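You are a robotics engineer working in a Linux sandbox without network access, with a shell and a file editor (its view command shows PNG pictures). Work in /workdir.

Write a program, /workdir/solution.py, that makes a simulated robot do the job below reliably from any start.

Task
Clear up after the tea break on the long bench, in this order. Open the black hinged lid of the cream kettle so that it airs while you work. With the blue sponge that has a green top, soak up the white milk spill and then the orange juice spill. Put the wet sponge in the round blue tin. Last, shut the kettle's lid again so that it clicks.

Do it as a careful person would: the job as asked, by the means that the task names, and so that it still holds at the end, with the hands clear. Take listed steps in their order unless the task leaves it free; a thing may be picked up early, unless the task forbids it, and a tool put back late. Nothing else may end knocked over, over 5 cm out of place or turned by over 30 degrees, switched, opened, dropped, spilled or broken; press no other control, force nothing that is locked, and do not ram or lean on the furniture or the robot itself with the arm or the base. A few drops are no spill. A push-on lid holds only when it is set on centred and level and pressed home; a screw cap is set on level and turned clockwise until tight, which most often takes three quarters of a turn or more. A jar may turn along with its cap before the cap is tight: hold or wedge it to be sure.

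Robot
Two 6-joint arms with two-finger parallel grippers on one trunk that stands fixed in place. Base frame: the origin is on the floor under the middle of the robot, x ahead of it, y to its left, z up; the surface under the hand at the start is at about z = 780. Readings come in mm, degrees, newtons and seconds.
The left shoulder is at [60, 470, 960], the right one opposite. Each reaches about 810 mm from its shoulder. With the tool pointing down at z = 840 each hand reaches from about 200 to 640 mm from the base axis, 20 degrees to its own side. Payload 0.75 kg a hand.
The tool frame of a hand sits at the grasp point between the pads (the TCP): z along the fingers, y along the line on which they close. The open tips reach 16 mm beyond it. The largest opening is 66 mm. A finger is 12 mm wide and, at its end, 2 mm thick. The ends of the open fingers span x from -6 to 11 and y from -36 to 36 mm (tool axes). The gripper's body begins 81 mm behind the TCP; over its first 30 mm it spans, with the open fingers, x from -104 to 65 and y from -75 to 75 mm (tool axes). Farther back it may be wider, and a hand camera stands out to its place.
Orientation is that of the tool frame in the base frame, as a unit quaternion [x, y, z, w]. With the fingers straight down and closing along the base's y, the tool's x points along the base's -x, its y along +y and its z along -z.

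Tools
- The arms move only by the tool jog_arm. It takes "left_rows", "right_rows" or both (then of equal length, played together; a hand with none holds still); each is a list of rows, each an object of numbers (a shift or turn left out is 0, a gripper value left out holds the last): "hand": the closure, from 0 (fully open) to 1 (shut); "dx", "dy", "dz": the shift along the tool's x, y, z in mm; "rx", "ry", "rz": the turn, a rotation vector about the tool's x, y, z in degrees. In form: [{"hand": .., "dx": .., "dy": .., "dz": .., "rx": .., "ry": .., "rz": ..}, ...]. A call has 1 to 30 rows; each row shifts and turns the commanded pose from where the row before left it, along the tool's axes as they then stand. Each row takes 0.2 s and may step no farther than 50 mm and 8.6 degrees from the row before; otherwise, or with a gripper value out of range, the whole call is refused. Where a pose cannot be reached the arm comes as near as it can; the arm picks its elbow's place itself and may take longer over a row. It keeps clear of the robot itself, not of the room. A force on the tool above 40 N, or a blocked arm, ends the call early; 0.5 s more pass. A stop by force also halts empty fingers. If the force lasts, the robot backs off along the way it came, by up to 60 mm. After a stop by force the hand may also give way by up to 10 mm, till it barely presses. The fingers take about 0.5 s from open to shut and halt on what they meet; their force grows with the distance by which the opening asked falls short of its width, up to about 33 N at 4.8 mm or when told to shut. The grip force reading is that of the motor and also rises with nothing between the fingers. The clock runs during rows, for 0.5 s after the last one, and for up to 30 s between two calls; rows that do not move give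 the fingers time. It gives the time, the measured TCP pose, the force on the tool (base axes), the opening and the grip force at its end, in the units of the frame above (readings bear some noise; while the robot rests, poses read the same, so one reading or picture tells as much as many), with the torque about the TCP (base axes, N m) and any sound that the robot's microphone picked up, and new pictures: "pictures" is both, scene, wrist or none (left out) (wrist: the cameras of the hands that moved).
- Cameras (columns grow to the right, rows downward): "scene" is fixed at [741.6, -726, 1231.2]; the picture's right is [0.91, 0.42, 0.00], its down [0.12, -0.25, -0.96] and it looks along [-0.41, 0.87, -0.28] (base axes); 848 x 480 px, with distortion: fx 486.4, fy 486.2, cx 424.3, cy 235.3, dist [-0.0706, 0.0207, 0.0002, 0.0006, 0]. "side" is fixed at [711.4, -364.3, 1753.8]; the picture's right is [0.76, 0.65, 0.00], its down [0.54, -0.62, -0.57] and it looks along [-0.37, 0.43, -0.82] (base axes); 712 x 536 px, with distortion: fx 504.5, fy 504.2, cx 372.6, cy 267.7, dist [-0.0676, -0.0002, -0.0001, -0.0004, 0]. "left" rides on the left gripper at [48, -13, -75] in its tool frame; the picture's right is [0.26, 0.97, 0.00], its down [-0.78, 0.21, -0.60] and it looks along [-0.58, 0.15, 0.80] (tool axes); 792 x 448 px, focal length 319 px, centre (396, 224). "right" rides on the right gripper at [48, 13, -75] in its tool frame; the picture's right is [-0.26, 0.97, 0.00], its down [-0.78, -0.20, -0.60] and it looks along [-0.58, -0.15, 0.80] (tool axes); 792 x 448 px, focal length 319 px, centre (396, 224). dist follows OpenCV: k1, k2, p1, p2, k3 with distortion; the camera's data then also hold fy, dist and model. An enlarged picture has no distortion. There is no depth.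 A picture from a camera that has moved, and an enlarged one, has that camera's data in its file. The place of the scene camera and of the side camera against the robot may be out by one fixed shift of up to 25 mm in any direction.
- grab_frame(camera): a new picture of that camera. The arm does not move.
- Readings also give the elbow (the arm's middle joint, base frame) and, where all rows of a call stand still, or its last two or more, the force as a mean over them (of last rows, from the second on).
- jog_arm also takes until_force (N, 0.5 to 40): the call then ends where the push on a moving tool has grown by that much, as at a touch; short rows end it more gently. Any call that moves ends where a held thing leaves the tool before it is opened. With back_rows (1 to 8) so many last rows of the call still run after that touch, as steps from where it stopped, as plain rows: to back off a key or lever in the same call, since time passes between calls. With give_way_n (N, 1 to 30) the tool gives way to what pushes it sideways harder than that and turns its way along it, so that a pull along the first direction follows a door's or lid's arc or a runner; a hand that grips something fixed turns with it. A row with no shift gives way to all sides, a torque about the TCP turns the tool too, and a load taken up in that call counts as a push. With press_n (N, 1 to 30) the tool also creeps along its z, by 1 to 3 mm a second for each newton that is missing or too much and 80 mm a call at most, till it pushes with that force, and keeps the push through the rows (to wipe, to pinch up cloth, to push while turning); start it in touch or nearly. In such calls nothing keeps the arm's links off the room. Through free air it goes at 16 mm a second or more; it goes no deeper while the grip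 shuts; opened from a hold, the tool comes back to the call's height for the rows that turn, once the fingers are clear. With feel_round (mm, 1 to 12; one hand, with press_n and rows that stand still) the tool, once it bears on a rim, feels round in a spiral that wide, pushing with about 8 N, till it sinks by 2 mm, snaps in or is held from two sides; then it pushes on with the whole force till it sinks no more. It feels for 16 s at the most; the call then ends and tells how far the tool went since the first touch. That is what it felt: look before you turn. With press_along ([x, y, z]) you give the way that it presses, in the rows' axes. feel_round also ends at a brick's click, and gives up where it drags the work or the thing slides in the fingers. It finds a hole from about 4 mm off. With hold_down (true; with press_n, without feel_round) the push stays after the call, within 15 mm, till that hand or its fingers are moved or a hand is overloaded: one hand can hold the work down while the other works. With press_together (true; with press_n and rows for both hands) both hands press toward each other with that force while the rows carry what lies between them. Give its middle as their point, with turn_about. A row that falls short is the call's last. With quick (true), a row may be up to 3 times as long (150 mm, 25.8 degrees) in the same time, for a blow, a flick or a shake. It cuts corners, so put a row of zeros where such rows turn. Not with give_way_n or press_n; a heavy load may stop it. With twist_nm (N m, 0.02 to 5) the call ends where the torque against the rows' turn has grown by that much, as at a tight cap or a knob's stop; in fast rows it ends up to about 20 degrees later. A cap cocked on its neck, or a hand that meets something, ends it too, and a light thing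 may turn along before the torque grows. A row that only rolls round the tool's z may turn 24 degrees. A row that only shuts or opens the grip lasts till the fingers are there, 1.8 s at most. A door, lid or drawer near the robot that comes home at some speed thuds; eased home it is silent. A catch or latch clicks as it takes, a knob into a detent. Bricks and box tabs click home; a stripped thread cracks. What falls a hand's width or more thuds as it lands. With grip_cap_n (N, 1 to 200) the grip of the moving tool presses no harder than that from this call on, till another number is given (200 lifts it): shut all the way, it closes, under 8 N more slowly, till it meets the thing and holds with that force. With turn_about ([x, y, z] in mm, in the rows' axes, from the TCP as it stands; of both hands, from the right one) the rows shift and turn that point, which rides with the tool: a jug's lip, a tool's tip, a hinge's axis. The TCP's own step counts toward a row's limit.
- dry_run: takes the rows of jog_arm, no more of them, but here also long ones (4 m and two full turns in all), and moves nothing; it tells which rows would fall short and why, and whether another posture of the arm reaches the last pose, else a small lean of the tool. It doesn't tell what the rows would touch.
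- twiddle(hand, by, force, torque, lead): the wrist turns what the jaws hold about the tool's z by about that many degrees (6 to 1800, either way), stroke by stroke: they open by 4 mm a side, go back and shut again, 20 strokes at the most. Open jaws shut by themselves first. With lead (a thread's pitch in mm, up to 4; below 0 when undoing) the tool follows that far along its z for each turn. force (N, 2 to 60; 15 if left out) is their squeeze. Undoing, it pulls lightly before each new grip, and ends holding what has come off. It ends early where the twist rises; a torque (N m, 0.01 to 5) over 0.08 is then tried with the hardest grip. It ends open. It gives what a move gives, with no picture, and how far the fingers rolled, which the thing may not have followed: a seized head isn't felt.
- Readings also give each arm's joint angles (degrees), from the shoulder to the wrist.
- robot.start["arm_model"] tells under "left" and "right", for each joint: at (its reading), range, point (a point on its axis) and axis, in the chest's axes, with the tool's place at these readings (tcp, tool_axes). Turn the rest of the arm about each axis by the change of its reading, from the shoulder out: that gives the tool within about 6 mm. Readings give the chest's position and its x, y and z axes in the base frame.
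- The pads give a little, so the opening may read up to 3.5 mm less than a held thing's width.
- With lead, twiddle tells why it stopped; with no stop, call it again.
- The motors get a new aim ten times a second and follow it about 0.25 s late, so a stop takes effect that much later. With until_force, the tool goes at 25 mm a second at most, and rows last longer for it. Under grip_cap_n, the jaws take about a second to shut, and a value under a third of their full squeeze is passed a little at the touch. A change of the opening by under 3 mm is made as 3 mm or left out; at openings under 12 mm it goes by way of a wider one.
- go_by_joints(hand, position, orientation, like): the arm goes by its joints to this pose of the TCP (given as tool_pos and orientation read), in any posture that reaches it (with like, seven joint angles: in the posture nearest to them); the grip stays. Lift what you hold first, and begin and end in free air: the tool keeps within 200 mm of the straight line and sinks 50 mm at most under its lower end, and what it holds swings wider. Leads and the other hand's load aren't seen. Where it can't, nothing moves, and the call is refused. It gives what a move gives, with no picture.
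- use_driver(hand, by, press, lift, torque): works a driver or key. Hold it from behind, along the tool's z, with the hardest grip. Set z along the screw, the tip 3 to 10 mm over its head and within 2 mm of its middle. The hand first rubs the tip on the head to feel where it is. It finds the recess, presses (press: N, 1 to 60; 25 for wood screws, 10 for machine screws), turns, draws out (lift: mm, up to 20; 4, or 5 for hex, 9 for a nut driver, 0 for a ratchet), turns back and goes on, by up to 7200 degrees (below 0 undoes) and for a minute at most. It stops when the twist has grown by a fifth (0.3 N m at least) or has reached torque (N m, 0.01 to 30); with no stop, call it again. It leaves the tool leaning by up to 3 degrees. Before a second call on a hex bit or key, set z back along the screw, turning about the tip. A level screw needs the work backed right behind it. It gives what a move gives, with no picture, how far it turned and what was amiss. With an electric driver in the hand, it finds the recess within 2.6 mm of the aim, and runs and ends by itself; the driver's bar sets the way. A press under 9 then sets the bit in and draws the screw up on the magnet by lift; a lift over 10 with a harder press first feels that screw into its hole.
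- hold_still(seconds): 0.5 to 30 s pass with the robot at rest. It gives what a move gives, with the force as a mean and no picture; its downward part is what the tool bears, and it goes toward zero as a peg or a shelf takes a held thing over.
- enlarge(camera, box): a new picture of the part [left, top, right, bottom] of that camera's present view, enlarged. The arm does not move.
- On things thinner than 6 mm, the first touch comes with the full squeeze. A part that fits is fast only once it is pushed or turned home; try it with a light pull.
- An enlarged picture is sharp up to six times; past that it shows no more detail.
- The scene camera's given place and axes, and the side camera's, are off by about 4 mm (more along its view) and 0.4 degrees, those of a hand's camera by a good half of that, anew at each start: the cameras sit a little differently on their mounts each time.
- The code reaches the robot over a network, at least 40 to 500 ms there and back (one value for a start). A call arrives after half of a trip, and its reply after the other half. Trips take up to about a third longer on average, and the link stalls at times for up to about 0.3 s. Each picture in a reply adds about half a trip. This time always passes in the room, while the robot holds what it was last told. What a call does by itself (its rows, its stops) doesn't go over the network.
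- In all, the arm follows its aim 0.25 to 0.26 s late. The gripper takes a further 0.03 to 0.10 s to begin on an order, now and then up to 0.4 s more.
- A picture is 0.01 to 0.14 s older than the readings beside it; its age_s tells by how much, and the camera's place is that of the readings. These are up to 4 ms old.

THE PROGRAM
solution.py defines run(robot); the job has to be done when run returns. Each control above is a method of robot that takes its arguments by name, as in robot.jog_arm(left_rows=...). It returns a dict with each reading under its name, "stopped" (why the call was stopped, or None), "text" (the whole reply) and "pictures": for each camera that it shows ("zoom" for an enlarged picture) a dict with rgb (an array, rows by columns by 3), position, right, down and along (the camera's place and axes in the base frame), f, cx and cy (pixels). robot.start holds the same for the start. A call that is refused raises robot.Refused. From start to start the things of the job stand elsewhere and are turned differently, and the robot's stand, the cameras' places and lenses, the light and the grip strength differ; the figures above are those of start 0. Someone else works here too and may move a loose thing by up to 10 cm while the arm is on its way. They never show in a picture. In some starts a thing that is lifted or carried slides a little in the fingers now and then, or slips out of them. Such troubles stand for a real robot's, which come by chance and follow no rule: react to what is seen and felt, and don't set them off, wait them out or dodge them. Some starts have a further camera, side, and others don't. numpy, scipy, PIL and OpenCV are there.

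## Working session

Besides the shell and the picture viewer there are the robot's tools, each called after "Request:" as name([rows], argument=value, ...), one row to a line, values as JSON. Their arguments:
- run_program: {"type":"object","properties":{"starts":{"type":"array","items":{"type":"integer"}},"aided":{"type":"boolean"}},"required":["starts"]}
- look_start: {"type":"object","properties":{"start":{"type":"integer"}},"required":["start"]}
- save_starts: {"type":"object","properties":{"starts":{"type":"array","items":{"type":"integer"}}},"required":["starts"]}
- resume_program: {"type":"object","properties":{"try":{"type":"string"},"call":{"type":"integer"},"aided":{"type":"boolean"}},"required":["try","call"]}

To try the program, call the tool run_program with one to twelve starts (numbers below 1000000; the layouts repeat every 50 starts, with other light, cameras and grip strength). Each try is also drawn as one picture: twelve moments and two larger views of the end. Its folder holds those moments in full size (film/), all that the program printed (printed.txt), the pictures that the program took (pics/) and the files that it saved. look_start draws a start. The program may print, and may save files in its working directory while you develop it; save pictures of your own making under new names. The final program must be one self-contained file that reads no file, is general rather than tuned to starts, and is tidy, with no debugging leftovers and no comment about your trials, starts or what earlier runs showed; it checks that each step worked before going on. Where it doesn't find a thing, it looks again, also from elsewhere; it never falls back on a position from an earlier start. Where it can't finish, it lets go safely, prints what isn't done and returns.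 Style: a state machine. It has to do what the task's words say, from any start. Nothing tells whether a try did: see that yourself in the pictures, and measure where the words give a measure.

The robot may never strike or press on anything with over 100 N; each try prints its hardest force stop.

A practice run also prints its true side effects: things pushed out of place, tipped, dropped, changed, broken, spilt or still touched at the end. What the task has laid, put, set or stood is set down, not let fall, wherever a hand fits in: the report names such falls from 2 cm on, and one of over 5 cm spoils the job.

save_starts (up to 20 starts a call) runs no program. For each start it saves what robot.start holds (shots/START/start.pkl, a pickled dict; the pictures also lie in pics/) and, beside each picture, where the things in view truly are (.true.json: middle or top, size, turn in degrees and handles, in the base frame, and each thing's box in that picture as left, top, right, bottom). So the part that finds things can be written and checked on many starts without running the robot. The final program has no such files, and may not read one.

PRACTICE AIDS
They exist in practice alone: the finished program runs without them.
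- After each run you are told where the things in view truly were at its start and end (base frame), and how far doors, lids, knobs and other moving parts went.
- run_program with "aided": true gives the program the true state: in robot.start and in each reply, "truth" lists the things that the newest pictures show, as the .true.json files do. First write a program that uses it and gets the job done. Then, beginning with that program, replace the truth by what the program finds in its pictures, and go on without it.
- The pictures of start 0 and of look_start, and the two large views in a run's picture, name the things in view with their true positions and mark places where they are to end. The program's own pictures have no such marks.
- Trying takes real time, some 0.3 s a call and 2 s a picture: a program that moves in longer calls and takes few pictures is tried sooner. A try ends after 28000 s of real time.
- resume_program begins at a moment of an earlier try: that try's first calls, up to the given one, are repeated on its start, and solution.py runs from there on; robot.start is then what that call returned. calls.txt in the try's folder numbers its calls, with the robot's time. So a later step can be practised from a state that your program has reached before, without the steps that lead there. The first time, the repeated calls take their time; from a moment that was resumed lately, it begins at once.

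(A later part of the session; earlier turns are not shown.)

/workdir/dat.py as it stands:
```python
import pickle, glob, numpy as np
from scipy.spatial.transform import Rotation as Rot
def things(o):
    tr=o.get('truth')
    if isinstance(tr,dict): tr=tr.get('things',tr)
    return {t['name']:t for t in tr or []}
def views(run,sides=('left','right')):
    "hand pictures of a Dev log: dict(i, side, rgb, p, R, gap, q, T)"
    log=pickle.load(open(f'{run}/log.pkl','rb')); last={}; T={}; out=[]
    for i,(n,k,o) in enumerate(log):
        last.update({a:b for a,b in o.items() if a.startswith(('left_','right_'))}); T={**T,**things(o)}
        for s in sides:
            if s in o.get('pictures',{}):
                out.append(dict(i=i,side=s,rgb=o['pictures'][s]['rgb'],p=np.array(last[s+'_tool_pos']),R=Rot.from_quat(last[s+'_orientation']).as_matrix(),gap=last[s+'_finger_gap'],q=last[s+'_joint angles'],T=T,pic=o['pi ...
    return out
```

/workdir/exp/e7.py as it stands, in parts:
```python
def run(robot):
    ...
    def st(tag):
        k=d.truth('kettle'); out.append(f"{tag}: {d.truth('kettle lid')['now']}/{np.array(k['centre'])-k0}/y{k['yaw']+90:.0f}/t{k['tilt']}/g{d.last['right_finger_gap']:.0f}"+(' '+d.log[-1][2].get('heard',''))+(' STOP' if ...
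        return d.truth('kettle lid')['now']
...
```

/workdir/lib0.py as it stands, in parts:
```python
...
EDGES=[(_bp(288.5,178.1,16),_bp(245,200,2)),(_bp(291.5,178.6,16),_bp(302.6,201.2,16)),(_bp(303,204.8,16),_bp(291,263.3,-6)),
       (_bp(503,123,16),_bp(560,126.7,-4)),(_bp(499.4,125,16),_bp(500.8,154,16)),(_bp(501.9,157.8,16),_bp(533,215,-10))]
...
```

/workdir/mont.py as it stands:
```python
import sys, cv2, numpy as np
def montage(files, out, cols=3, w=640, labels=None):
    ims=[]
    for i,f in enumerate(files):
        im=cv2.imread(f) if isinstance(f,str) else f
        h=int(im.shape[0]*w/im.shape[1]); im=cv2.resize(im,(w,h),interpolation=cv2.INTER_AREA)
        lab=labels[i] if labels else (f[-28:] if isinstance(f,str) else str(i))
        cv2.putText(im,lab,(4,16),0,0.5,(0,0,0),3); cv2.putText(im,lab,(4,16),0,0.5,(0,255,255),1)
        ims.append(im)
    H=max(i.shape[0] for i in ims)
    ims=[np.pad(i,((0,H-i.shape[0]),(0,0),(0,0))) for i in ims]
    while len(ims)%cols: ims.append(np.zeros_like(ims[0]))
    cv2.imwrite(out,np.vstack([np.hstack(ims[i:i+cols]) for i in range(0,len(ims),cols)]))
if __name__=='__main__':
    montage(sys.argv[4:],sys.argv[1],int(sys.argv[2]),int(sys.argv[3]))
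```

View /workdir/v/a.png

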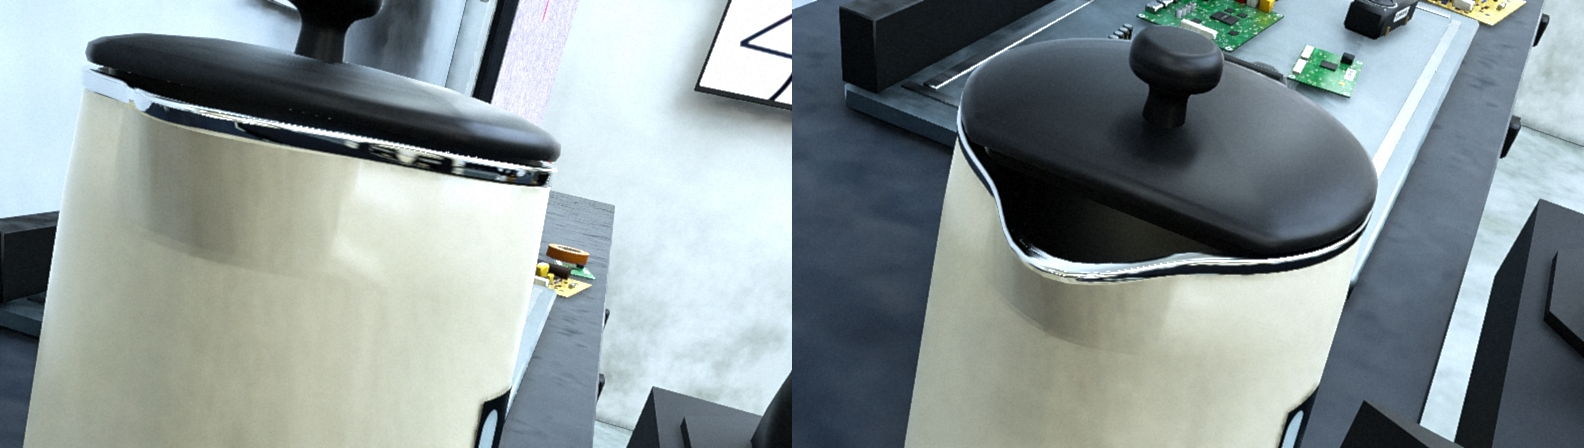

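```bash
mkdir -p /workdir/src && cd /workdir && cat > src/a_head.py <<'EOF'
import cv2
import numpy as np
from scipy.ndimage import gaussian_filter, map_coordinates
from scipy.optimize import least_squares
from scipy.spatial.transform import Rotation

BENCH = 780.0
UP = np.array([0.0, 0.0, 1.0])
DOWN = np.diag([-1.0, 1.0, -1.0])


# ---------------------------------------------------------------- geometry

def turn(x=0.0, y=0.0, z=0.0):
    """Rotation matrix of a rotation vector in degrees."""
    return Rotation.from_rotvec([x, y, z], degrees=True).as_matrix()


def turn_vector(matrix):
    return Rotation.from_matrix(matrix).as_rotvec(degrees=True)


def unit(v):
    return v / (np.linalg.norm(v, axis=-1, keepdims=True) + 1e-9)


def bearing(v):
    return np.degrees(np.arctan2(v[1], v[0]))


def wrapped(angle, period=360.0):
    return (angle + period / 2) % period - period / 2


def tool_axes(heading, pitch=0.0):
    """Fingers down, then swung toward the heading by pitch; the camera looks toward the heading."""
    return turn(z=heading) @ turn(y=-pitch) @ DOWN


def ring(radius, z, count=72, x=0.0):
    a = np.linspace(0, 2 * np.pi, count, endpoint=False)
    return np.c_[x + radius * np.cos(a), radius * np.sin(a), np.full(count, float(z))]


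def rings(profile, count=72, x=0.0):
    return np.vstack([ring(radius, z, count, x) for radius, z in profile])
EOF
cat > src/c_view.py <<'EOF'


# ---------------------------------------------------------------- hand cameras

FOCAL = 319.4
CENTRE = np.array([395.5, 223.5])
LENS = np.array([47.75, 12.7, -75.3])
LENS_AXES = np.array([[-0.256, 0.9666, 0.0], [-0.7756, -0.2054, -0.5969], [-0.577, -0.1528, 0.8023]])
# Sharp edges of the open fingers, as the right camera sees them (tool frame).
FINGER_EDGES = np.array(EDGES_HERE)
# Convex parts of one finger; y counts from its pad.
FINGER_PARTS = [np.array([[x, y, z] for xs, ys, z in part for x in xs for y in ys]) for part in (
    [((-1.4, 9.1), (0, 1.5), 16), ((-13, 22), (0, 28), -46), ((-13, 22), (0, 33), -58)],
    [((15, 22), (3, 28), -41), ((15, 28), (3, 30), -46), ((15, 31), (3, 32), -52), ((15, 28), (0, 36), -66)])]


class Camera:
    """A hand camera, in its tool's frame."""

    def __init__(self, side):
        self.mirror = np.array([1.0, 1.0 if side == "right" else -1.0, 1.0])
        self.axes = LENS_AXES * self.mirror * np.array([[self.mirror[1]], [1], [1]])
        self.lens = LENS * self.mirror
        self.evidence = [0.0] * len(FINGER_EDGES)

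    def pixels(self, points, lens=None):
        q = (points - (self.lens if lens is None else lens)) @ self.axes.T
        return CENTRE + FOCAL * q[..., :2] / np.maximum(q[..., 2:], 1.0)

    def rays(self, uv):
        uv = np.asarray(uv, float)
        return np.concatenate([(uv - CENTRE) / FOCAL, np.ones(uv.shape[:-1] + (1,))], -1) @ self.axes

    def calibrate(self, rgb):
        """Find where the lens sits on its mount from the edges of the open fingers."""
        tone = np.log(rgb.astype(np.float32) + 12)
        gx, gy = (gaussian_filter(tone, (1, 1, 0), order=o) for o in ((0, 1, 0), (1, 0, 0)))
        edges = FINGER_EDGES * self.mirror
        for i, (a, b) in enumerate(edges):
            along = unit(self.pixels(b) - self.pixels(a))
            self.evidence[i] = self.evidence[i] + np.sqrt(np.linalg.norm(gy * along[0] - gx * along[1], axis=-1))
        lens = LENS * self.mirror
        for span, step, order in ((8, 0.8, 1), (1, 0.125, 3)):
            steps = np.arange(-span, span + 0.01, step)
            tries = lens + np.stack(np.meshgrid(steps, steps, steps), -1).reshape(-1, 3)
            score = 0
            for evidence, (a, b) in zip(self.evidence, edges):
                uv = self.pixels(np.linspace(a, b, 14), tries[:, None])
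                score = score + map_coordinates(evidence, [uv[..., 1], uv[..., 0]], order=order).mean(1)
            lens = tries[np.argmax(score)]
        self.lens = lens

    def fingers(self, shape, gap):
        mask = np.zeros(shape[:2], np.uint8)
        for part in FINGER_PARTS:
            for side in (1, -1):
                uv = self.pixels((part + [0, gap / 2, 0]) * [1, side, 1])
                cv2.fillConvexPoly(mask, cv2.convexHull(np.int32(np.round(uv))), 1)
        return cv2.dilate(mask, np.ones((11, 11), np.uint8)) > 0


class View:
    """One picture with the pose read for it. The hand truly stands turned by `error` about its TCP."""

    def __init__(self, camera, rgb, position, axes, gap):
        self.camera, self.position, self.read_axes = camera, position, axes
        self.error = np.zeros(3)
        self.rgb = gaussian_filter(rgb.astype(np.float32), (0.8, 0.8, 0))
        self.tone = np.log(self.rgb + 12)
        self.hidden = camera.fingers(rgb.shape, gap)
        self.hidden[:3] = self.hidden[-3:] = self.hidden[:, :3] = self.hidden[:, -3:] = True

    def axes(self, error=None):
        return turn(*(self.error if error is None else error)) @ self.read_axes

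    def eye(self, error=None):
        return self.position + self.axes(error) @ self.camera.lens

    def pixels(self, points, error=None):
        return self.camera.pixels((points - self.position) @ self.axes(error))

    def on_level(self, uv, z):
        """Where the rays of these pixels meet the height z."""
        rays, eye = self.camera.rays(uv) @ self.axes().T, self.eye()
        return eye + rays * (z - eye[2]) / np.minimum(rays[..., 2:], -0.05)

    def at(self, image, uv):
        """Nearest pixels of an image; what lies outside the picture reads as its border."""
        height, width = self.hidden.shape
        return image[np.clip(uv[..., 1] + 0.5, 0, height - 1).astype(int),
                     np.clip(uv[..., 0] + 0.5, 0, width - 1).astype(int)]

    def shows(self, uv):
        return ~self.at(self.hidden, uv)
EOF
python - <<'EOF'
import sys; sys.path.insert(0,'/workdir')
from lib0 import EDGES
import numpy as np
s="[\n"+",\n".join("    "+", ".join("[[%.2f, %.2f, %.0f], [%.2f, %.2f, %.0f]]"%(*a,*b) for a,b in EDGES[i:i+2]) for i in (0,2,4))+"]"
t=open('/workdir/src/c_view.py').read().replace('EDGES_HERE',s); open('/workdir/src/c_view.py','w').write(t); print(s)
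EOF
cat > build.sh <<'EOF'
#!/bin/bash
cd /workdir; cat src/*.py > lib.py
EOF
chmod +x build.sh; ./build.sh; python - <<'EOF'
from lib import *
from dat import *
from mont import montage
ims=[]
for run,ids in (('runs/009_start6',(0,1)),('runs/007_start3',(4,)),('runs/004_start0',(71,))):
    V=views(run); 
    for i in ids:
        v=[a for a in V if a['i']==i][-1]
        cam=Camera(v['side']); cam.calibrate([a for a in V if a['side']==v['side']][0]['rgb'])
        w=View(cam,v['rgb'],v['p'],v['R'],v['gap']); im=(255*(v['rgb'][...,::-1]/255)**.5).astype(np.uint8).copy()
        cv2.drawContours(im,cv2.findContours(w.hidden.astype(np.uint8),cv2.RETR_LIST,cv2.CHAIN_APPROX_NONE)[0],-1,(0,0,255)); ims.append(im)
montage(ims,'v/a.png',2,700)
EOF
```

```text
[
    [[8.54, -33.35, 16], [11.27, -41.48, 2]], [[8.13, -32.49, 16], [-0.76, -32.69, 16]],
    [[-2.13, -33.18, 16], [-8.41, -34.39, -6]], [[9.10, 34.57, 16], [13.39, 42.23, -4]],
    [[8.77, 33.52, 16], [-0.50, 33.32, 16]], [[-1.87, 33.57, 16], [-5.45, 34.15, -10]]]
```

View /workdir/v/a.png

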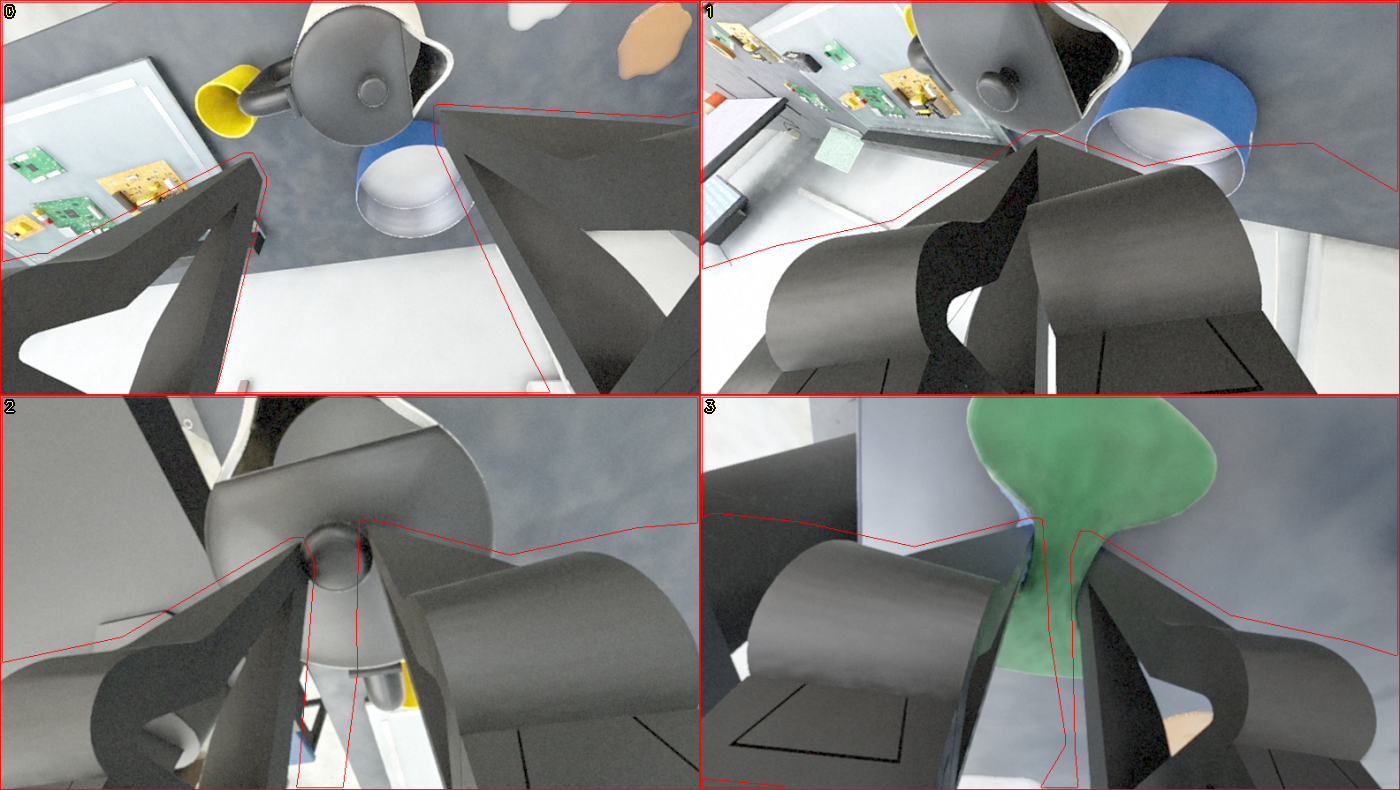

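```bash
cd /workdir && cat > src/d_fit.py <<'EOF'


# ---------------------------------------------------------------- fitting known shapes to edges

class Fit:
    """A shape's place as one view shows it: x, y, z of its foot, heading, the view's tilt (2), a joint angle."""

    def __init__(self, view, shape, state):
        self.view, self.shape, self.state = view, shape, np.array(state, float)
        self.match, self.count = 0.0, 0

    origin = property(lambda self: self.state[:3])
    heading = property(lambda self: self.state[3])
    error = property(lambda self: np.array([self.state[4], self.state[5], 0.0]))
    angle = property(lambda self: self.state[6])

    def world(self, points):
        return points @ turn(z=self.heading).T + self.origin

    def pixels(self, points):
        return self.view.pixels(self.world(points), self.error)

    def eye(self):
        return (self.view.eye(self.error) - self.origin) @ turn(z=self.heading)

    def outline(self, points, spacing=5.0):
        """Points along the silhouette of a convex cloud, with their outward normals in the picture."""
        uv = self.pixels(points)
        corners = cv2.convexHull(uv.astype(np.float32), returnPoints=False)[:, 0]
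        corners = np.r_[corners, corners[0]]
        travel = np.r_[0, np.cumsum(np.linalg.norm(np.diff(uv[corners], axis=0), axis=1))]
        marks = np.linspace(0, travel[-1], int(np.clip(travel[-1] / spacing, 16, 200)), endpoint=False)
        index = np.minimum(np.searchsorted(travel, marks, side="right"), len(corners) - 1)
        a, b = corners[index - 1], corners[index]
        share = (marks - travel[index - 1]) / (travel[index] - travel[index - 1] + 1e-9)
        normals = unit((uv[b] - uv[a])[:, ::-1] * [1, -1])
        return points[a] + share[:, None] * (points[b] - points[a]), normals

    def curve(self, points, outward):
        """Normals in the picture of a closed curve, on the side of the given offsets."""
        uv = self.pixels(points)
        normals = unit((np.roll(uv, -1, 0) - np.roll(uv, 1, 0))[:, ::-1] * [1, -1])
        return normals * np.sign(((self.pixels(points + outward) - uv) * normals).sum(1))[:, None]

    def edges(self, reach):
        """The shape's edges in view, each with the offset and strength of the picture's edge next to it."""
        points, normals, polarity, moving = self.shape.edges(self)
        uv = self.pixels(self.shape.posed(points, moving, self.angle))
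        keep = self.view.shows(uv)
        points, normals, polarity, moving, uv = (a[keep] for a in (points, normals, polarity, moving, uv))
        offsets = np.arange(-reach - 1, reach + 1.01, 0.5)
        probes = uv[:, None] + offsets[:, None] * normals[:, None]
        tone = np.stack([map_coordinates(self.view.tone[..., c], [probes[..., 1], probes[..., 0]], order=1,
                                         mode="nearest") for c in range(3)], -1)
        drop = (tone[:, :-4] - tone[:, 4:]) / 2
        signed = (drop * polarity[:, None]).sum(-1)
        strength = np.where(polarity.any(1)[:, None], signed, np.linalg.norm(drop, axis=-1))
        strength = np.maximum(strength, 0) * self.view.shows(probes[:, 2:-2])
        offsets = offsets[2:-2]
        peak = (strength >= np.roll(strength, 1, 1)) & (strength >= np.roll(strength, -1, 1))
        peak[:, [0, -1]] = False
        merit = peak * strength / (strength + 0.12) * np.exp(-(offsets / reach) ** 2)
        best, rows = np.clip(merit.argmax(1), 1, len(offsets) - 2), np.arange(len(uv))
        before, top, after = (strength[rows, best + k] for k in (-1, 0, 1))
        found = offsets[best] + 0.25 * np.clip((after - before) / np.maximum(2 * top - before - after, 1e-6), -1, 1)
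        weight = np.clip((top * (merit.max(1) > 0) - 0.015) / 0.05, 0, 1)
        return points, moving, normals, uv + found[:, None] * normals, found, weight

    def refine(self, reaches=(24, 18, 12, 8, 5, 3, 3), angle_spread=0.01):
        prior = np.array([*self.state[:2], BENCH, self.heading, 0, 0, self.angle])
        spread = np.array([100, 100, 6, 100, 4, 4, angle_spread])
        for reach in reaches:
            points, moving, normals, targets, found, weight = self.edges(reach)
            if weight.sum() < 15:
                return self
            scale = 0.3 + reach / 5

            def misses(state):
                uv = Fit(self.view, self.shape, state).pixels(self.shape.posed(points, moving, state[6]))
                return ((uv - targets) * normals).sum(1) / scale

            for _ in range(3):
                miss = misses(self.state)
                slopes = np.stack([(misses(self.state + 0.01 * step) - miss) / 0.01 for step in np.eye(7)], 1)
                trust = 0.4 * weight / (1 + miss ** 2) ** 1.5
                self.state -= np.linalg.solve(slopes.T @ (slopes * trust[:, None]) + np.diag(spread ** -2.0),
                                              slopes.T @ (trust * miss) + (self.state - prior) / spread ** 2)
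        return self.rate()

    def rate(self, reach=3, width=1.3):
        *_, found, weight = self.edges(reach)
        self.count = len(found)
        self.match = (weight * np.exp(-(found / width) ** 2 / 2)).sum() / (len(found) + 10)
        return self


class Kettle:
    """Axis at the origin, spout toward +x, heights over the bench."""
    HINGE = np.array([-58.5, 0.0, 199.0])
    KNOB = np.array([17.0, 0.0, 222.0])
    RIM, LID_FRONT, SPOUT_REST = 196.0, 37.0, 69.0
    P = dict(r_low=78., r_top=56., z_foot=8., r_foot=76., z_band=192., tip=81., width=19., r_lid=57., z_lid=199., dome=9., front=37., knob_z=222., knob_r=11.3, knob_x=17., knob_h=5., r_band=56.5, band_tip=78.,z_rim=195.5)
    CREAM = unit(np.array([1.0, 0.7, 0.0]))

    @classmethod
    def setup(cls):
        P = cls.P
        cls.BODY = rings([(P['r_foot'], P['z_foot']), (P['r_low'], 16), (P['r_top'], 190)])
        lid = rings([(P['r_lid'] - 1, P['z_lid'] - 1.5), (P['r_lid'], P['z_lid']), (P['r_lid'] - 1.5, P['z_lid'] + 2), (P['r_lid'] * .8, P['z_lid'] + P['dome'] * .55), (P['r_lid'] * .4, P['z_lid'] + P['dome'] * .92)])
        cls.LID = np.minimum(lid, [P['front'], 999, 999])
        cls.HEAD = rings([(P['knob_r'] - 3, P['knob_z'] - P['knob_h']), (P['knob_r'], P['knob_z'] - P['knob_h'] * .35), (P['knob_r'], P['knob_z'] + P['knob_h'] * .35), (P['knob_r'] - 3, P['knob_z'] + P['knob_h'])], 36, P['knob_x'])
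        a = np.arange(0, 360, 3.)
        bump = np.exp(-(wrapped(a) / P['width']) ** 2)[:, None]
        cls.BAND = ring(1, 0, 120) * (P['r_top'] + (P['band_tip'] - P['r_top']) * bump) + UP * P['z_band']
        cls.LIP = ring(1, 0, 120) * (P['r_band'] + (P['tip'] - P['r_band']) * bump) + UP * P['z_rim']

    @classmethod
    def posed(cls, points, moving, angle):
        return np.where(np.reshape(moving, (-1, 1)), (points - cls.HINGE) @ turn(y=-angle).T + cls.HINGE, points)

    @classmethod
    def edges(cls, fit):
        eye = fit.eye()
        lid_eye = cls.posed(eye, True, -fit.angle)[0]

        def clear_of_lid(points):
            points = cls.posed(points, True, -fit.angle)
            share = (cls.HINGE[2] - points[:, 2]) / (lid_eye[2] - points[:, 2])
            cross = points + share[:, None] * (lid_eye - points)
            return (share < 0) | (share > 1) | (np.hypot(*cross[:, :2].T) > 58) | (cross[:, 0] > cls.LID_FRONT + 1)

        parts = []
        points, normals = fit.outline(cls.BODY)
        keep = (points[:, 2] < 160) & clear_of_lid(points)
        parts.append((points[keep], normals[keep], cls.CREAM, False))
        outward = unit(np.cross(np.roll(cls.BAND, -1, 0) - np.roll(cls.BAND, 1, 0), UP))
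        sight = unit(eye - cls.BAND)
        flare = np.clip(np.hypot(*cls.BAND[:, :2].T) - 57, 0, None) / 30
        facing = (sight * outward).sum(1) - flare * sight[:, 2]
        keep = (facing > 0.25) & (cls.BAND[:, 0] > -50)
        parts.append((cls.BAND[keep], fit.curve(cls.BAND, UP)[keep], cls.CREAM, False))
        keep = (facing < 0) & clear_of_lid(cls.LIP)
        parts.append((cls.LIP[keep], fit.curve(cls.LIP, outward)[keep], np.zeros(3), False))
        for cloud in (cls.LID, cls.HEAD):
            points, normals = fit.outline(cls.posed(cloud, True, fit.angle), 4.0)
            keep = clear_of_lid(points) if cloud is cls.HEAD else np.ones(len(points), bool)
            parts.append((cls.posed(points, True, -fit.angle)[keep], normals[keep], np.zeros(3), True))
        return joined(parts)


def joined(parts):
    return (np.vstack([p[0] for p in parts]), np.vstack([p[1] for p in parts]),
            np.vstack([np.tile(p[2], (len(p[0]), 1)) for p in parts]),
            np.concatenate([np.full(len(p[0]), p[3]) for p in parts]))


Kettle.setup()
EOF
./build.sh; cat > kd.py <<'EOF'
from lib import *
from dat import *
from mont import montage
np.set_printoptions(precision=1,suppress=True,linewidth=200)
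_c={}
def mk(v,V):
    key=(v['run'],v['side'])
    if key not in _c:
        _c[key]=Camera(v['side']); _c[key].calibrate([a for a in V if a['side']==v['side']][0]['rgb'])
    return View(_c[key],v['rgb'],v['p'],v['R'],v['gap'])
def ktruth(T):
    k=T['kettle']; h=k['yaw']+180; c=np.array(k['centre'],float)+turn(z=h)@[28,0,0]
    return [c[0],c[1],780,h,0,0,T['kettle lid']['now']]
def draw(f,rgb,zoom=1,crop=None):
    im=(255*(rgb[...,::-1]/255)**.6).astype(np.uint8); im=cv2.resize(im,None,fx=zoom,fy=zoom,interpolation=cv2.INTER_CUBIC)
    pts,mv,n,t,found,w=f.edges(3); uv=t-found[:,None]*n
    for a,b,c in zip(uv,found,w):
        cv2.circle(im,np.int32((a+.5)*zoom*16-8),12,(0,255,0) if abs(b)<1.3 and c>.5 else (0,0,255),-1,cv2.LINE_AA,4)
    return im
EOF
python - <<'EOF'
from kd import *
import time
ims=[];lab=[]
for run,ids in (('runs/009_start6',(0,1,2)),('runs/007_start3',(1,2,12)),('runs/008_start7',(2,9)),('runs/010_start4',(10,))):
    V=views(run)
    for i in ids:
        v=[a for a in V if a['i']==i][-1]; t0=time.time()
        x=ktruth(v['T']); f=Fit(mk(v,V),Kettle,x).refine((40,30,24,18,12,8,5,3,3))
        print(run,i,f.state-x,round(f.match,2),f.count,round(time.time()-t0,2)); ims.append(draw(f,v['rgb'])); lab.append(run[5:]+' %d'%i)
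montage(ims,'v/a.png',3,660,lab)
EOF
```

```text
runs/009_start6 0 [-10.4   9.3   4.   -8.4  -1.4  -0.9   0. ] 0.64 195 0.37
runs/009_start6 1 [ 2.7 14.3 -0.  -1.3  2.7 -4.4 -0. ] 0.59 177 0.09
runs/009_start6 2 [-1.2  2.3 -5.7 -3.6  1.2 -1.4 -0. ] 0.47 200 0.11
runs/007_start3 1 [-4.   6.9  8.7 -7.7 -3.5  0.4 -0. ] 0.66 229 0.45
runs/007_start3 2 [ -5.    5.5   6.9 -10.2  -4.    0.8   0. ] 0.55 259 0.11
runs/007_start3 12 [ 8.5 -4.   3.8 -8.6 -2.4  2.5  0. ] 0.6 257 0.11
runs/008_start7 2 [16.5 26.3  0.3  9.   5.2 -3.4 -0. ] 0.66 239 0.44
runs/008_start7 9 [22.8  2.3  8.1 20.2 -1.1 -4.6  0. ] 0.56 318 0.13
runs/010_start4 10 [ 0.3  7.6  5.4 -2.7  2.1  2.   0. ] 0.67 222 0.44
```

View /workdir/v/a.png

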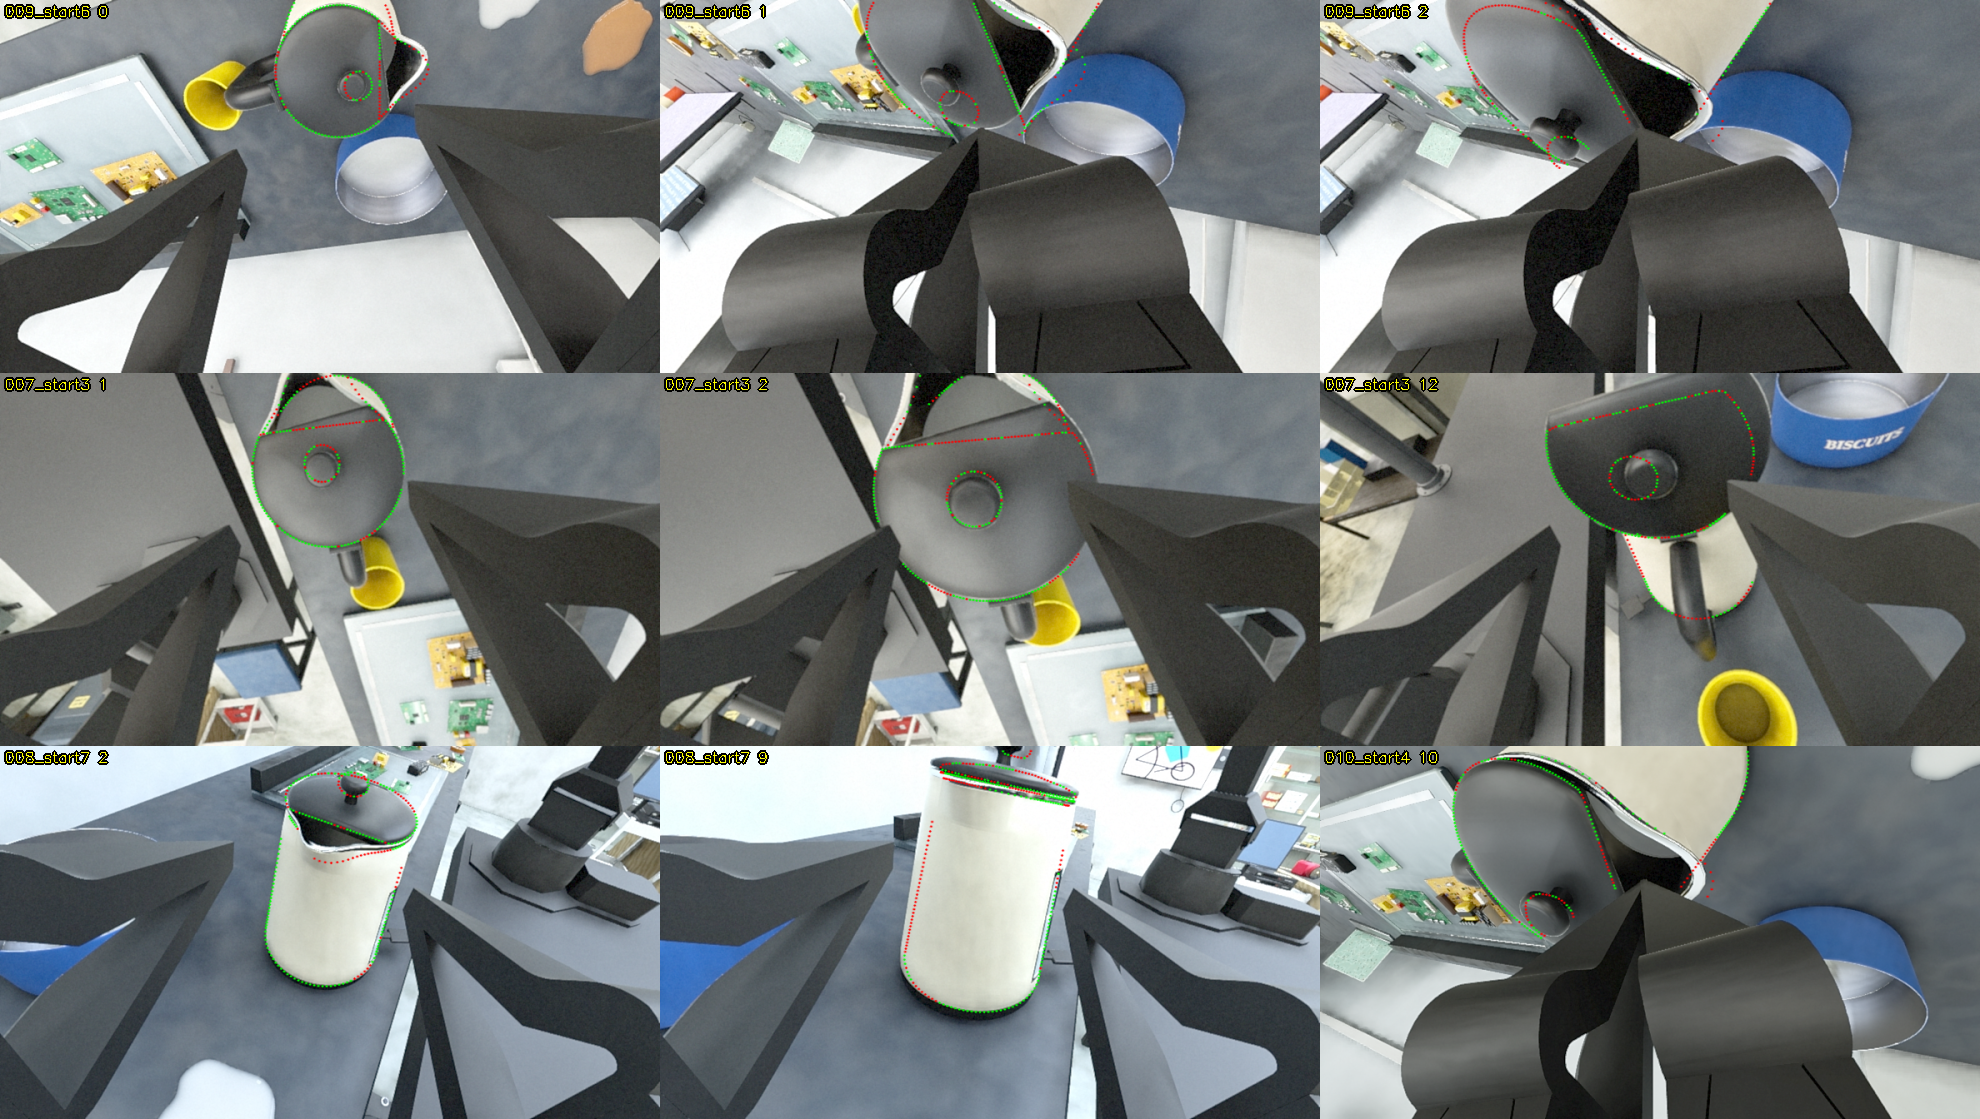

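```bash
cd /workdir && python - <<'EOF'
from kd import *
def rect(w,rgb,O,A,B,ra,rb,s=4):
    a,b=np.meshgrid(np.arange(ra[0],ra[1],1/s),np.arange(rb[1],rb[0],-1/s))
    uv=w.pixels(O+a[...,None]*A+b[...,None]*B).astype(np.float32)
    im=cv2.remap(np.ascontiguousarray(rgb[...,::-1]),uv[...,0],uv[...,1],cv2.INTER_CUBIC); im=(255*(im/255)**.6).astype(np.uint8)
    for t in range(-200,300,20):
        if ra[0]<=t<ra[1]: x=int((t-ra[0])*s); im[::6,x]=(0,0,255); cv2.putText(im,str(t),(x,12),0,.4,(0,255,255))
        if rb[0]<t<=rb[1]: y=int((rb[1]-t)*s); im[y,::6]=(0,0,255); cv2.putText(im,str(t),(0,y),0,.4,(0,255,255))
    return im
ims=[]
for run,i in (('runs/009_start6',0),('runs/007_start9',1)):
    V=views(run); v=[a for a in V if a['i']==i][-1]; x=ktruth(v['T']); w=mk(v,V)
    ims.append(rect(w,v['rgb'],np.array([x[0],x[1],978]),np.array([0,1.,0]),np.array([-1.,0,0]),(-100,110),(-100,100)))
a=np.hstack(ims)
V=views('runs/008_start7'); v=[a_ for a_ in V if a_['i']==9][-1]; x=ktruth(v['T']); w=mk(v,V)
O=np.array([x[0],x[1],780]); d=unit((w.eye()-O)*[1,1,0]); print(w.eye()-O)
b=rect(w,v['rgb'],O,np.cross(UP,d),UP,(-130,130),(-60,240),3)
cv2.imwrite('v/a.png',a); cv2.imwrite('v/b.png',b)
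EOF
```

```text
[-60.1 245.6 206.6]
```

View /workdir/v/a.png

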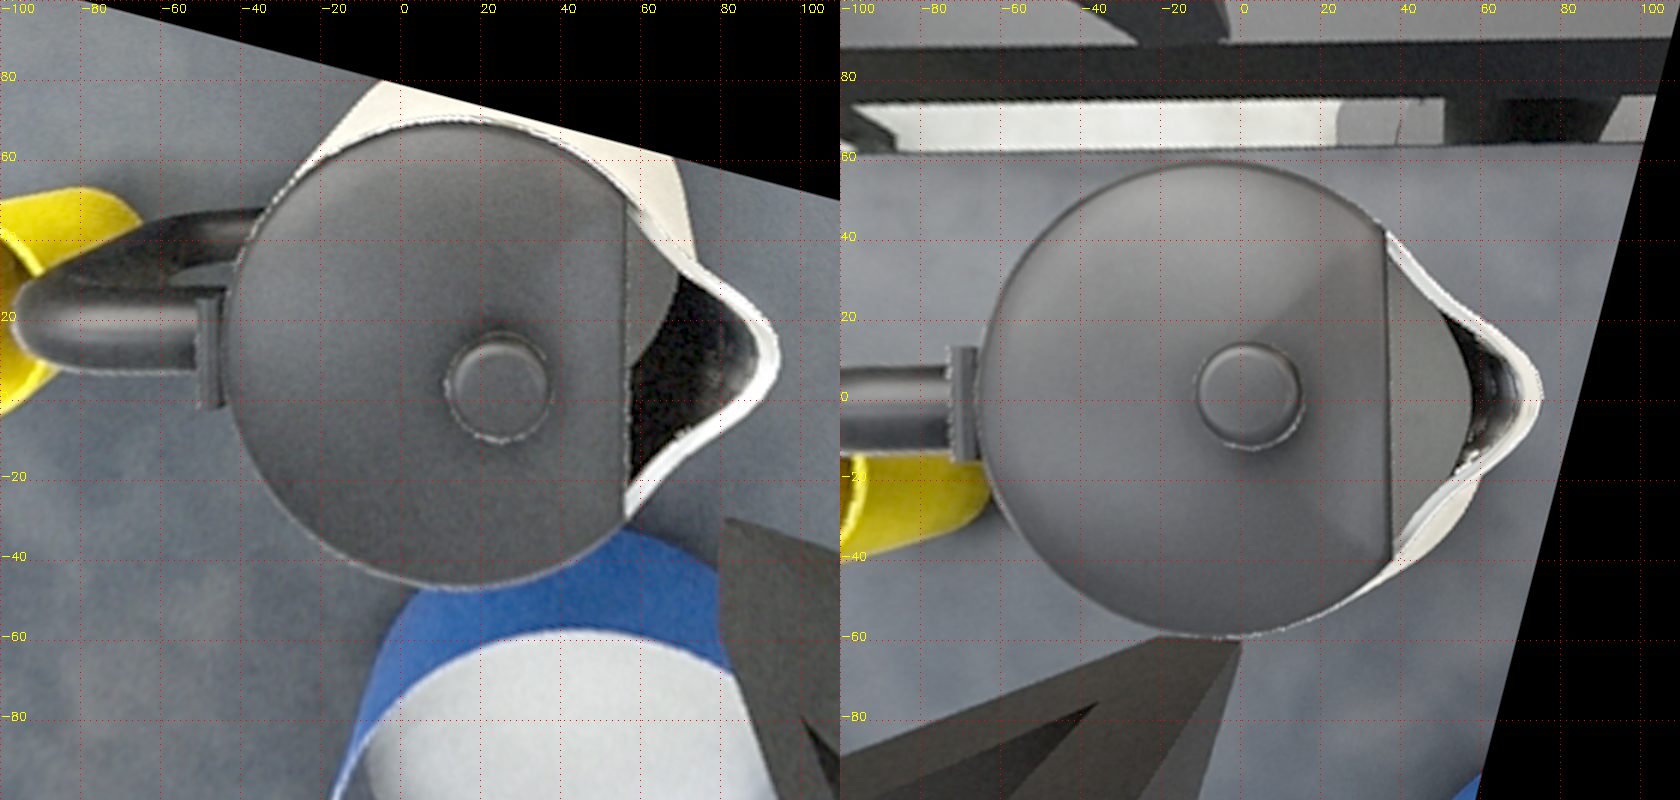

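View /workdir/v/b.png

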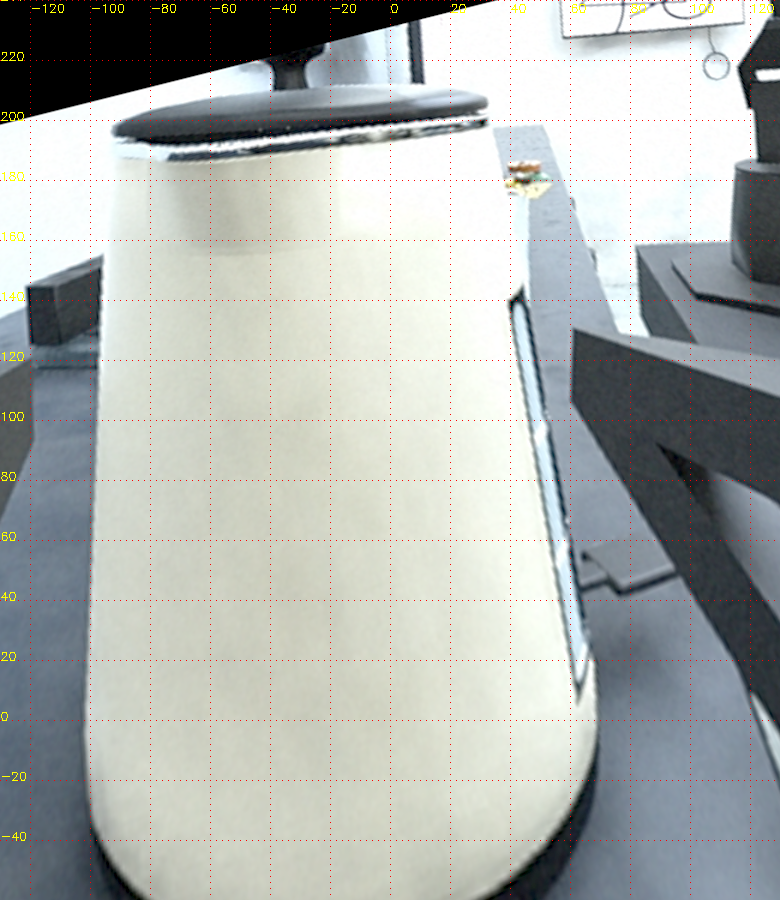

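```bash
cd /workdir && python - <<'EOF'
import re
t=open('src/d_fit.py').read()
t=re.sub(r"    P = dict\(.*\)\n","    P = dict(r_low=78., z_low=20., r_mid=70., r_top=58., z_foot=10., r_foot=76., z_band=192., tip=80., width=18., r_lid=58.5, z_lid=199., dome=9., front=42., knob_z=222., knob_r=11.3, knob_x=17., knob_h=5., r_band=58., band_tip=78.,z_rim=195.5, r_up=61.)\n",t)
t=t.replace("(P['r_low'], 16), (P['r_top'], 190)])","(P['r_low'], P['z_low']), (P['r_mid'], 90), (P['r_up'], 165)])")
t=t.replace("196.0, 37.0, 69.0","196.0, 42.0, 69.0")
t=t.replace("""        tone = np.stack([map_coordinates(self.view.tone[..., c], [probes[..., 1], probes[..., 0]], order=1,
                                         mode="nearest") for c in range(3)], -1)
""","""        sideways = 1.5 * normals[:, None, ::-1] * [1, -1]
        tone = sum(cv2.remap(self.view.tone, (probes + k * sideways).astype(np.float32), None, cv2.INTER_LINEAR,
                             borderMode=cv2.BORDER_REPLICATE) for k in (-1, 0, 1)) / 3
""")
t=t.replace("(top * (merit.max(1) > 0) - 0.015) / 0.05","(top * (merit.max(1) > 0) - 0.025) / 0.06")
open('src/d_fit.py','w').write(t)
EOF
./build.sh; cat > kcal.py <<'EOF'
from kd import *
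import pickle,sys
rng=np.random.default_rng(0)
def best(w,x,n=14):
    fs=[]
    for k in range(n):
        y=np.array(x,float)
        if k: y[:6]+=rng.normal(size=6)*[4,4,3,3,2.5,2.5]
        fs.append(Fit(w,Kettle,y).refine((30,20,12,8,5,3)))
    f=max(fs,key=lambda f:f.match); return f.refine((8,5,3,3))
sel=[('runs/009_start6',(0,1,2)),('runs/007_start3',(0,1,2,12)),('runs/008_start7',(2,9,12)),('runs/010_start4',(0,2,10)),('runs/007_start9',(0,1,2,12)),('runs/007_start7',(0,1,13)),('runs/009_start2',(1,2)),('runs/009_start8',(1,2)),('runs/007_start32',(0,1,17)),('runs/007_start11',(0,2,11))]
F=[]
for run,ids in sel:
    V=views(run)
    for i in ids:
        v=[a for a in V if a['i']==i][-1]; x=ktruth(v['T']); f=best(mk(v,V),x); f.v=v; f.x=x; F.append(f)
keys=[k for k in Kettle.P if k not in('r_low','z_lid')]
def total():
    return np.mean([f.rate(4,1.2).match for f in F])
for it in range(6):
    st=1.5 if it<2 else .7 if it<4 else .3
    for k in keys:
        v0=Kettle.P[k]; sc=[]
        for dv in (-2,-1,0,1,2):
            Kettle.P[k]=v0+dv*st; Kettle.setup(); sc.append(total())
        Kettle.P[k]=round(v0+(np.argmax(sc)-2)*st,2); Kettle.setup()
    for j,f in enumerate(F):
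        f.refine((5,3,3))
        if f.match<.6 and it in(1,3):
            g=best(f.view,f.x)
            if g.match>f.match: f.state=g.state
    print(it,total(),flush=True)
print({k:float(v) for k,v in Kettle.P.items()})
for f in F: print(f.v['run'][5:],f.v['i'],f.state-f.x,round(f.match,2),f.count)
montage([draw(f,f.v['rgb'])[:330,130:660] for f in F[:16]],'v/a.png',4,490,[f.v['run'][5:]+' %d'%f.v['i'] for f in F[:16]])
EOF
time python kcal.py
```

```text
0 0.7257943549391755
1 0.7280792573292199
2 0.7343036664594617
3 0.7361070470412214
4 0.7426988037302019
5 0.7447972810914982
{'r_low': 78.0, 'z_low': 23.3, 'r_mid': 60.0, 'r_top': 58.0, 'z_foot': 11.0, 'r_foot': 76.0, 'z_band': 192.0, 'tip': 80.0, 'width': 18.0, 'r_lid': 58.5, 'z_lid': 199.0, 'dome': 10.5, 'front': 42.0, 'knob_z': 221.7, 'knob_r': 11.3, 'knob_x': 13.1, 'knob_h': 5.0, 'r_band': 58.7, 'band_tip': 74.9, 'z_rim': 195.5, 'r_up': 63.1}
009_start6 0 [ 1.1  0.8  4.1  0.1 -4.1 -4.  -0. ] 0.75 203
009_start6 1 [-9.4  2.3 -0.7 -1.  -2.4 -3.5  0. ] 0.73 170
009_start6 2 [-8.9 -0.7 -4.6 -2.9 -2.2 -2.4 -0. ] 0.69 186
007_start3 0 [-1.2 -0.5  2.5 -1.9 -4.4 -2.4  0. ] 0.67 220
007_start3 1 [-5.8  7.   3.7  0.4 -3.2  0.8 -0. ] 0.79 241
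007_start3 2 [-2.8  6.   3.6 -0.4 -4.4 -0.5 -0. ] 0.83 254
007_start3 12 [10.2 -5.   9.1 -2.8 -2.1  2.5  0. ] 0.77 240
008_start7 2 [19.1 14.7  4.2  7.3  2.4 -4.2  0. ] 0.71 239
008_start7 9 [ 24.    7.    8.5 -13.5  -1.1  -4.2   0. ] 0.62 316
008_start7 12 [  0.8 -18.6   1.3 -31.1   2.5  -4.6  -0. ] 0.62 186
010_start4 0 [-0.9  3.8  3.7 -0.9  1.2  1.  -0. ] 0.79 184
010_start4 2 [ 1.9  6.6  3.   3.2  2.3  2.  -0. ] 0.71 216
010_start4 10 [2.  4.5 3.7 3.5 1.7 2.1 0. ] 0.66 229
007_start9 0 [ 4.5 -2.   4.9  1.1  1.1 -1.6 -0. ] 0.77 198
007_start9 1 [ 1.9 -3.1  3.1  0.9  0.6 -1.  -0. ] 0.77 233
007_start9 2 [ 2.4 -2.1  2.3  1.6  0.3 -1.6 -0. ] 0.77 257
007_start9 12 [-5.5 -2.6  7.   2.3 -0.8  0.5 -0. ] 0.8 274
007_start7 0 [-3.7  7.   1.7 -1.  -1.9 -0.6 -0. ] 0.75 207
007_start7 1 [-5.9  9.6  2.  -2.  -0.6  1.  -0. ] 0.8 234
007_start7 13 [ 8.2 -6.5  8.  -2.  -1.  -0.3 -0. ] 0.8 247
009_start2 1 [ 7.2 11.3  5.6  5.1  3.3  1.7 -0. ] 0.71 184
009_start2 2 [ 7.7  8.5  4.1  8.7  2.9  2.5 -0. ] 0.72 178
009_start8 1 [ 2.9  1.6  4.1  2.5  2.1 -2.7 -0. ] 0.7 185
009_start8 2 [ 2.  -0.6  1.2  0.2  2.6 -1.1 -0. ] 0.76 194
007_start32 0 [ 3.2 11.2  4.6  3.1 -1.4 -2.1 -0. ] 0.81 204
007_start32 1 [-1.4  3.5  3.4  4.1 -1.6  0.1 -0. ] 0.8 235
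007_start32 17 [ 4.7 -3.7  6.5 -0.4 -2.6  2.9  0. ] 0.75 217
007_start11 0 [  1.1   0.1  -0.9 -12.6   0.2   0.1   0. ] 0.72 213
007_start11 2 [-0.5  5.6 -0.2 -6.9  1.2 -0.8 -0. ] 0.78 233
007_start11 11 [ 3.3  1.9 -1.  -2.9  1.4 -7.2  0. ] 0.8 265
real	1m2.614s
user	1m2.008s
sys	0m0.756s
```

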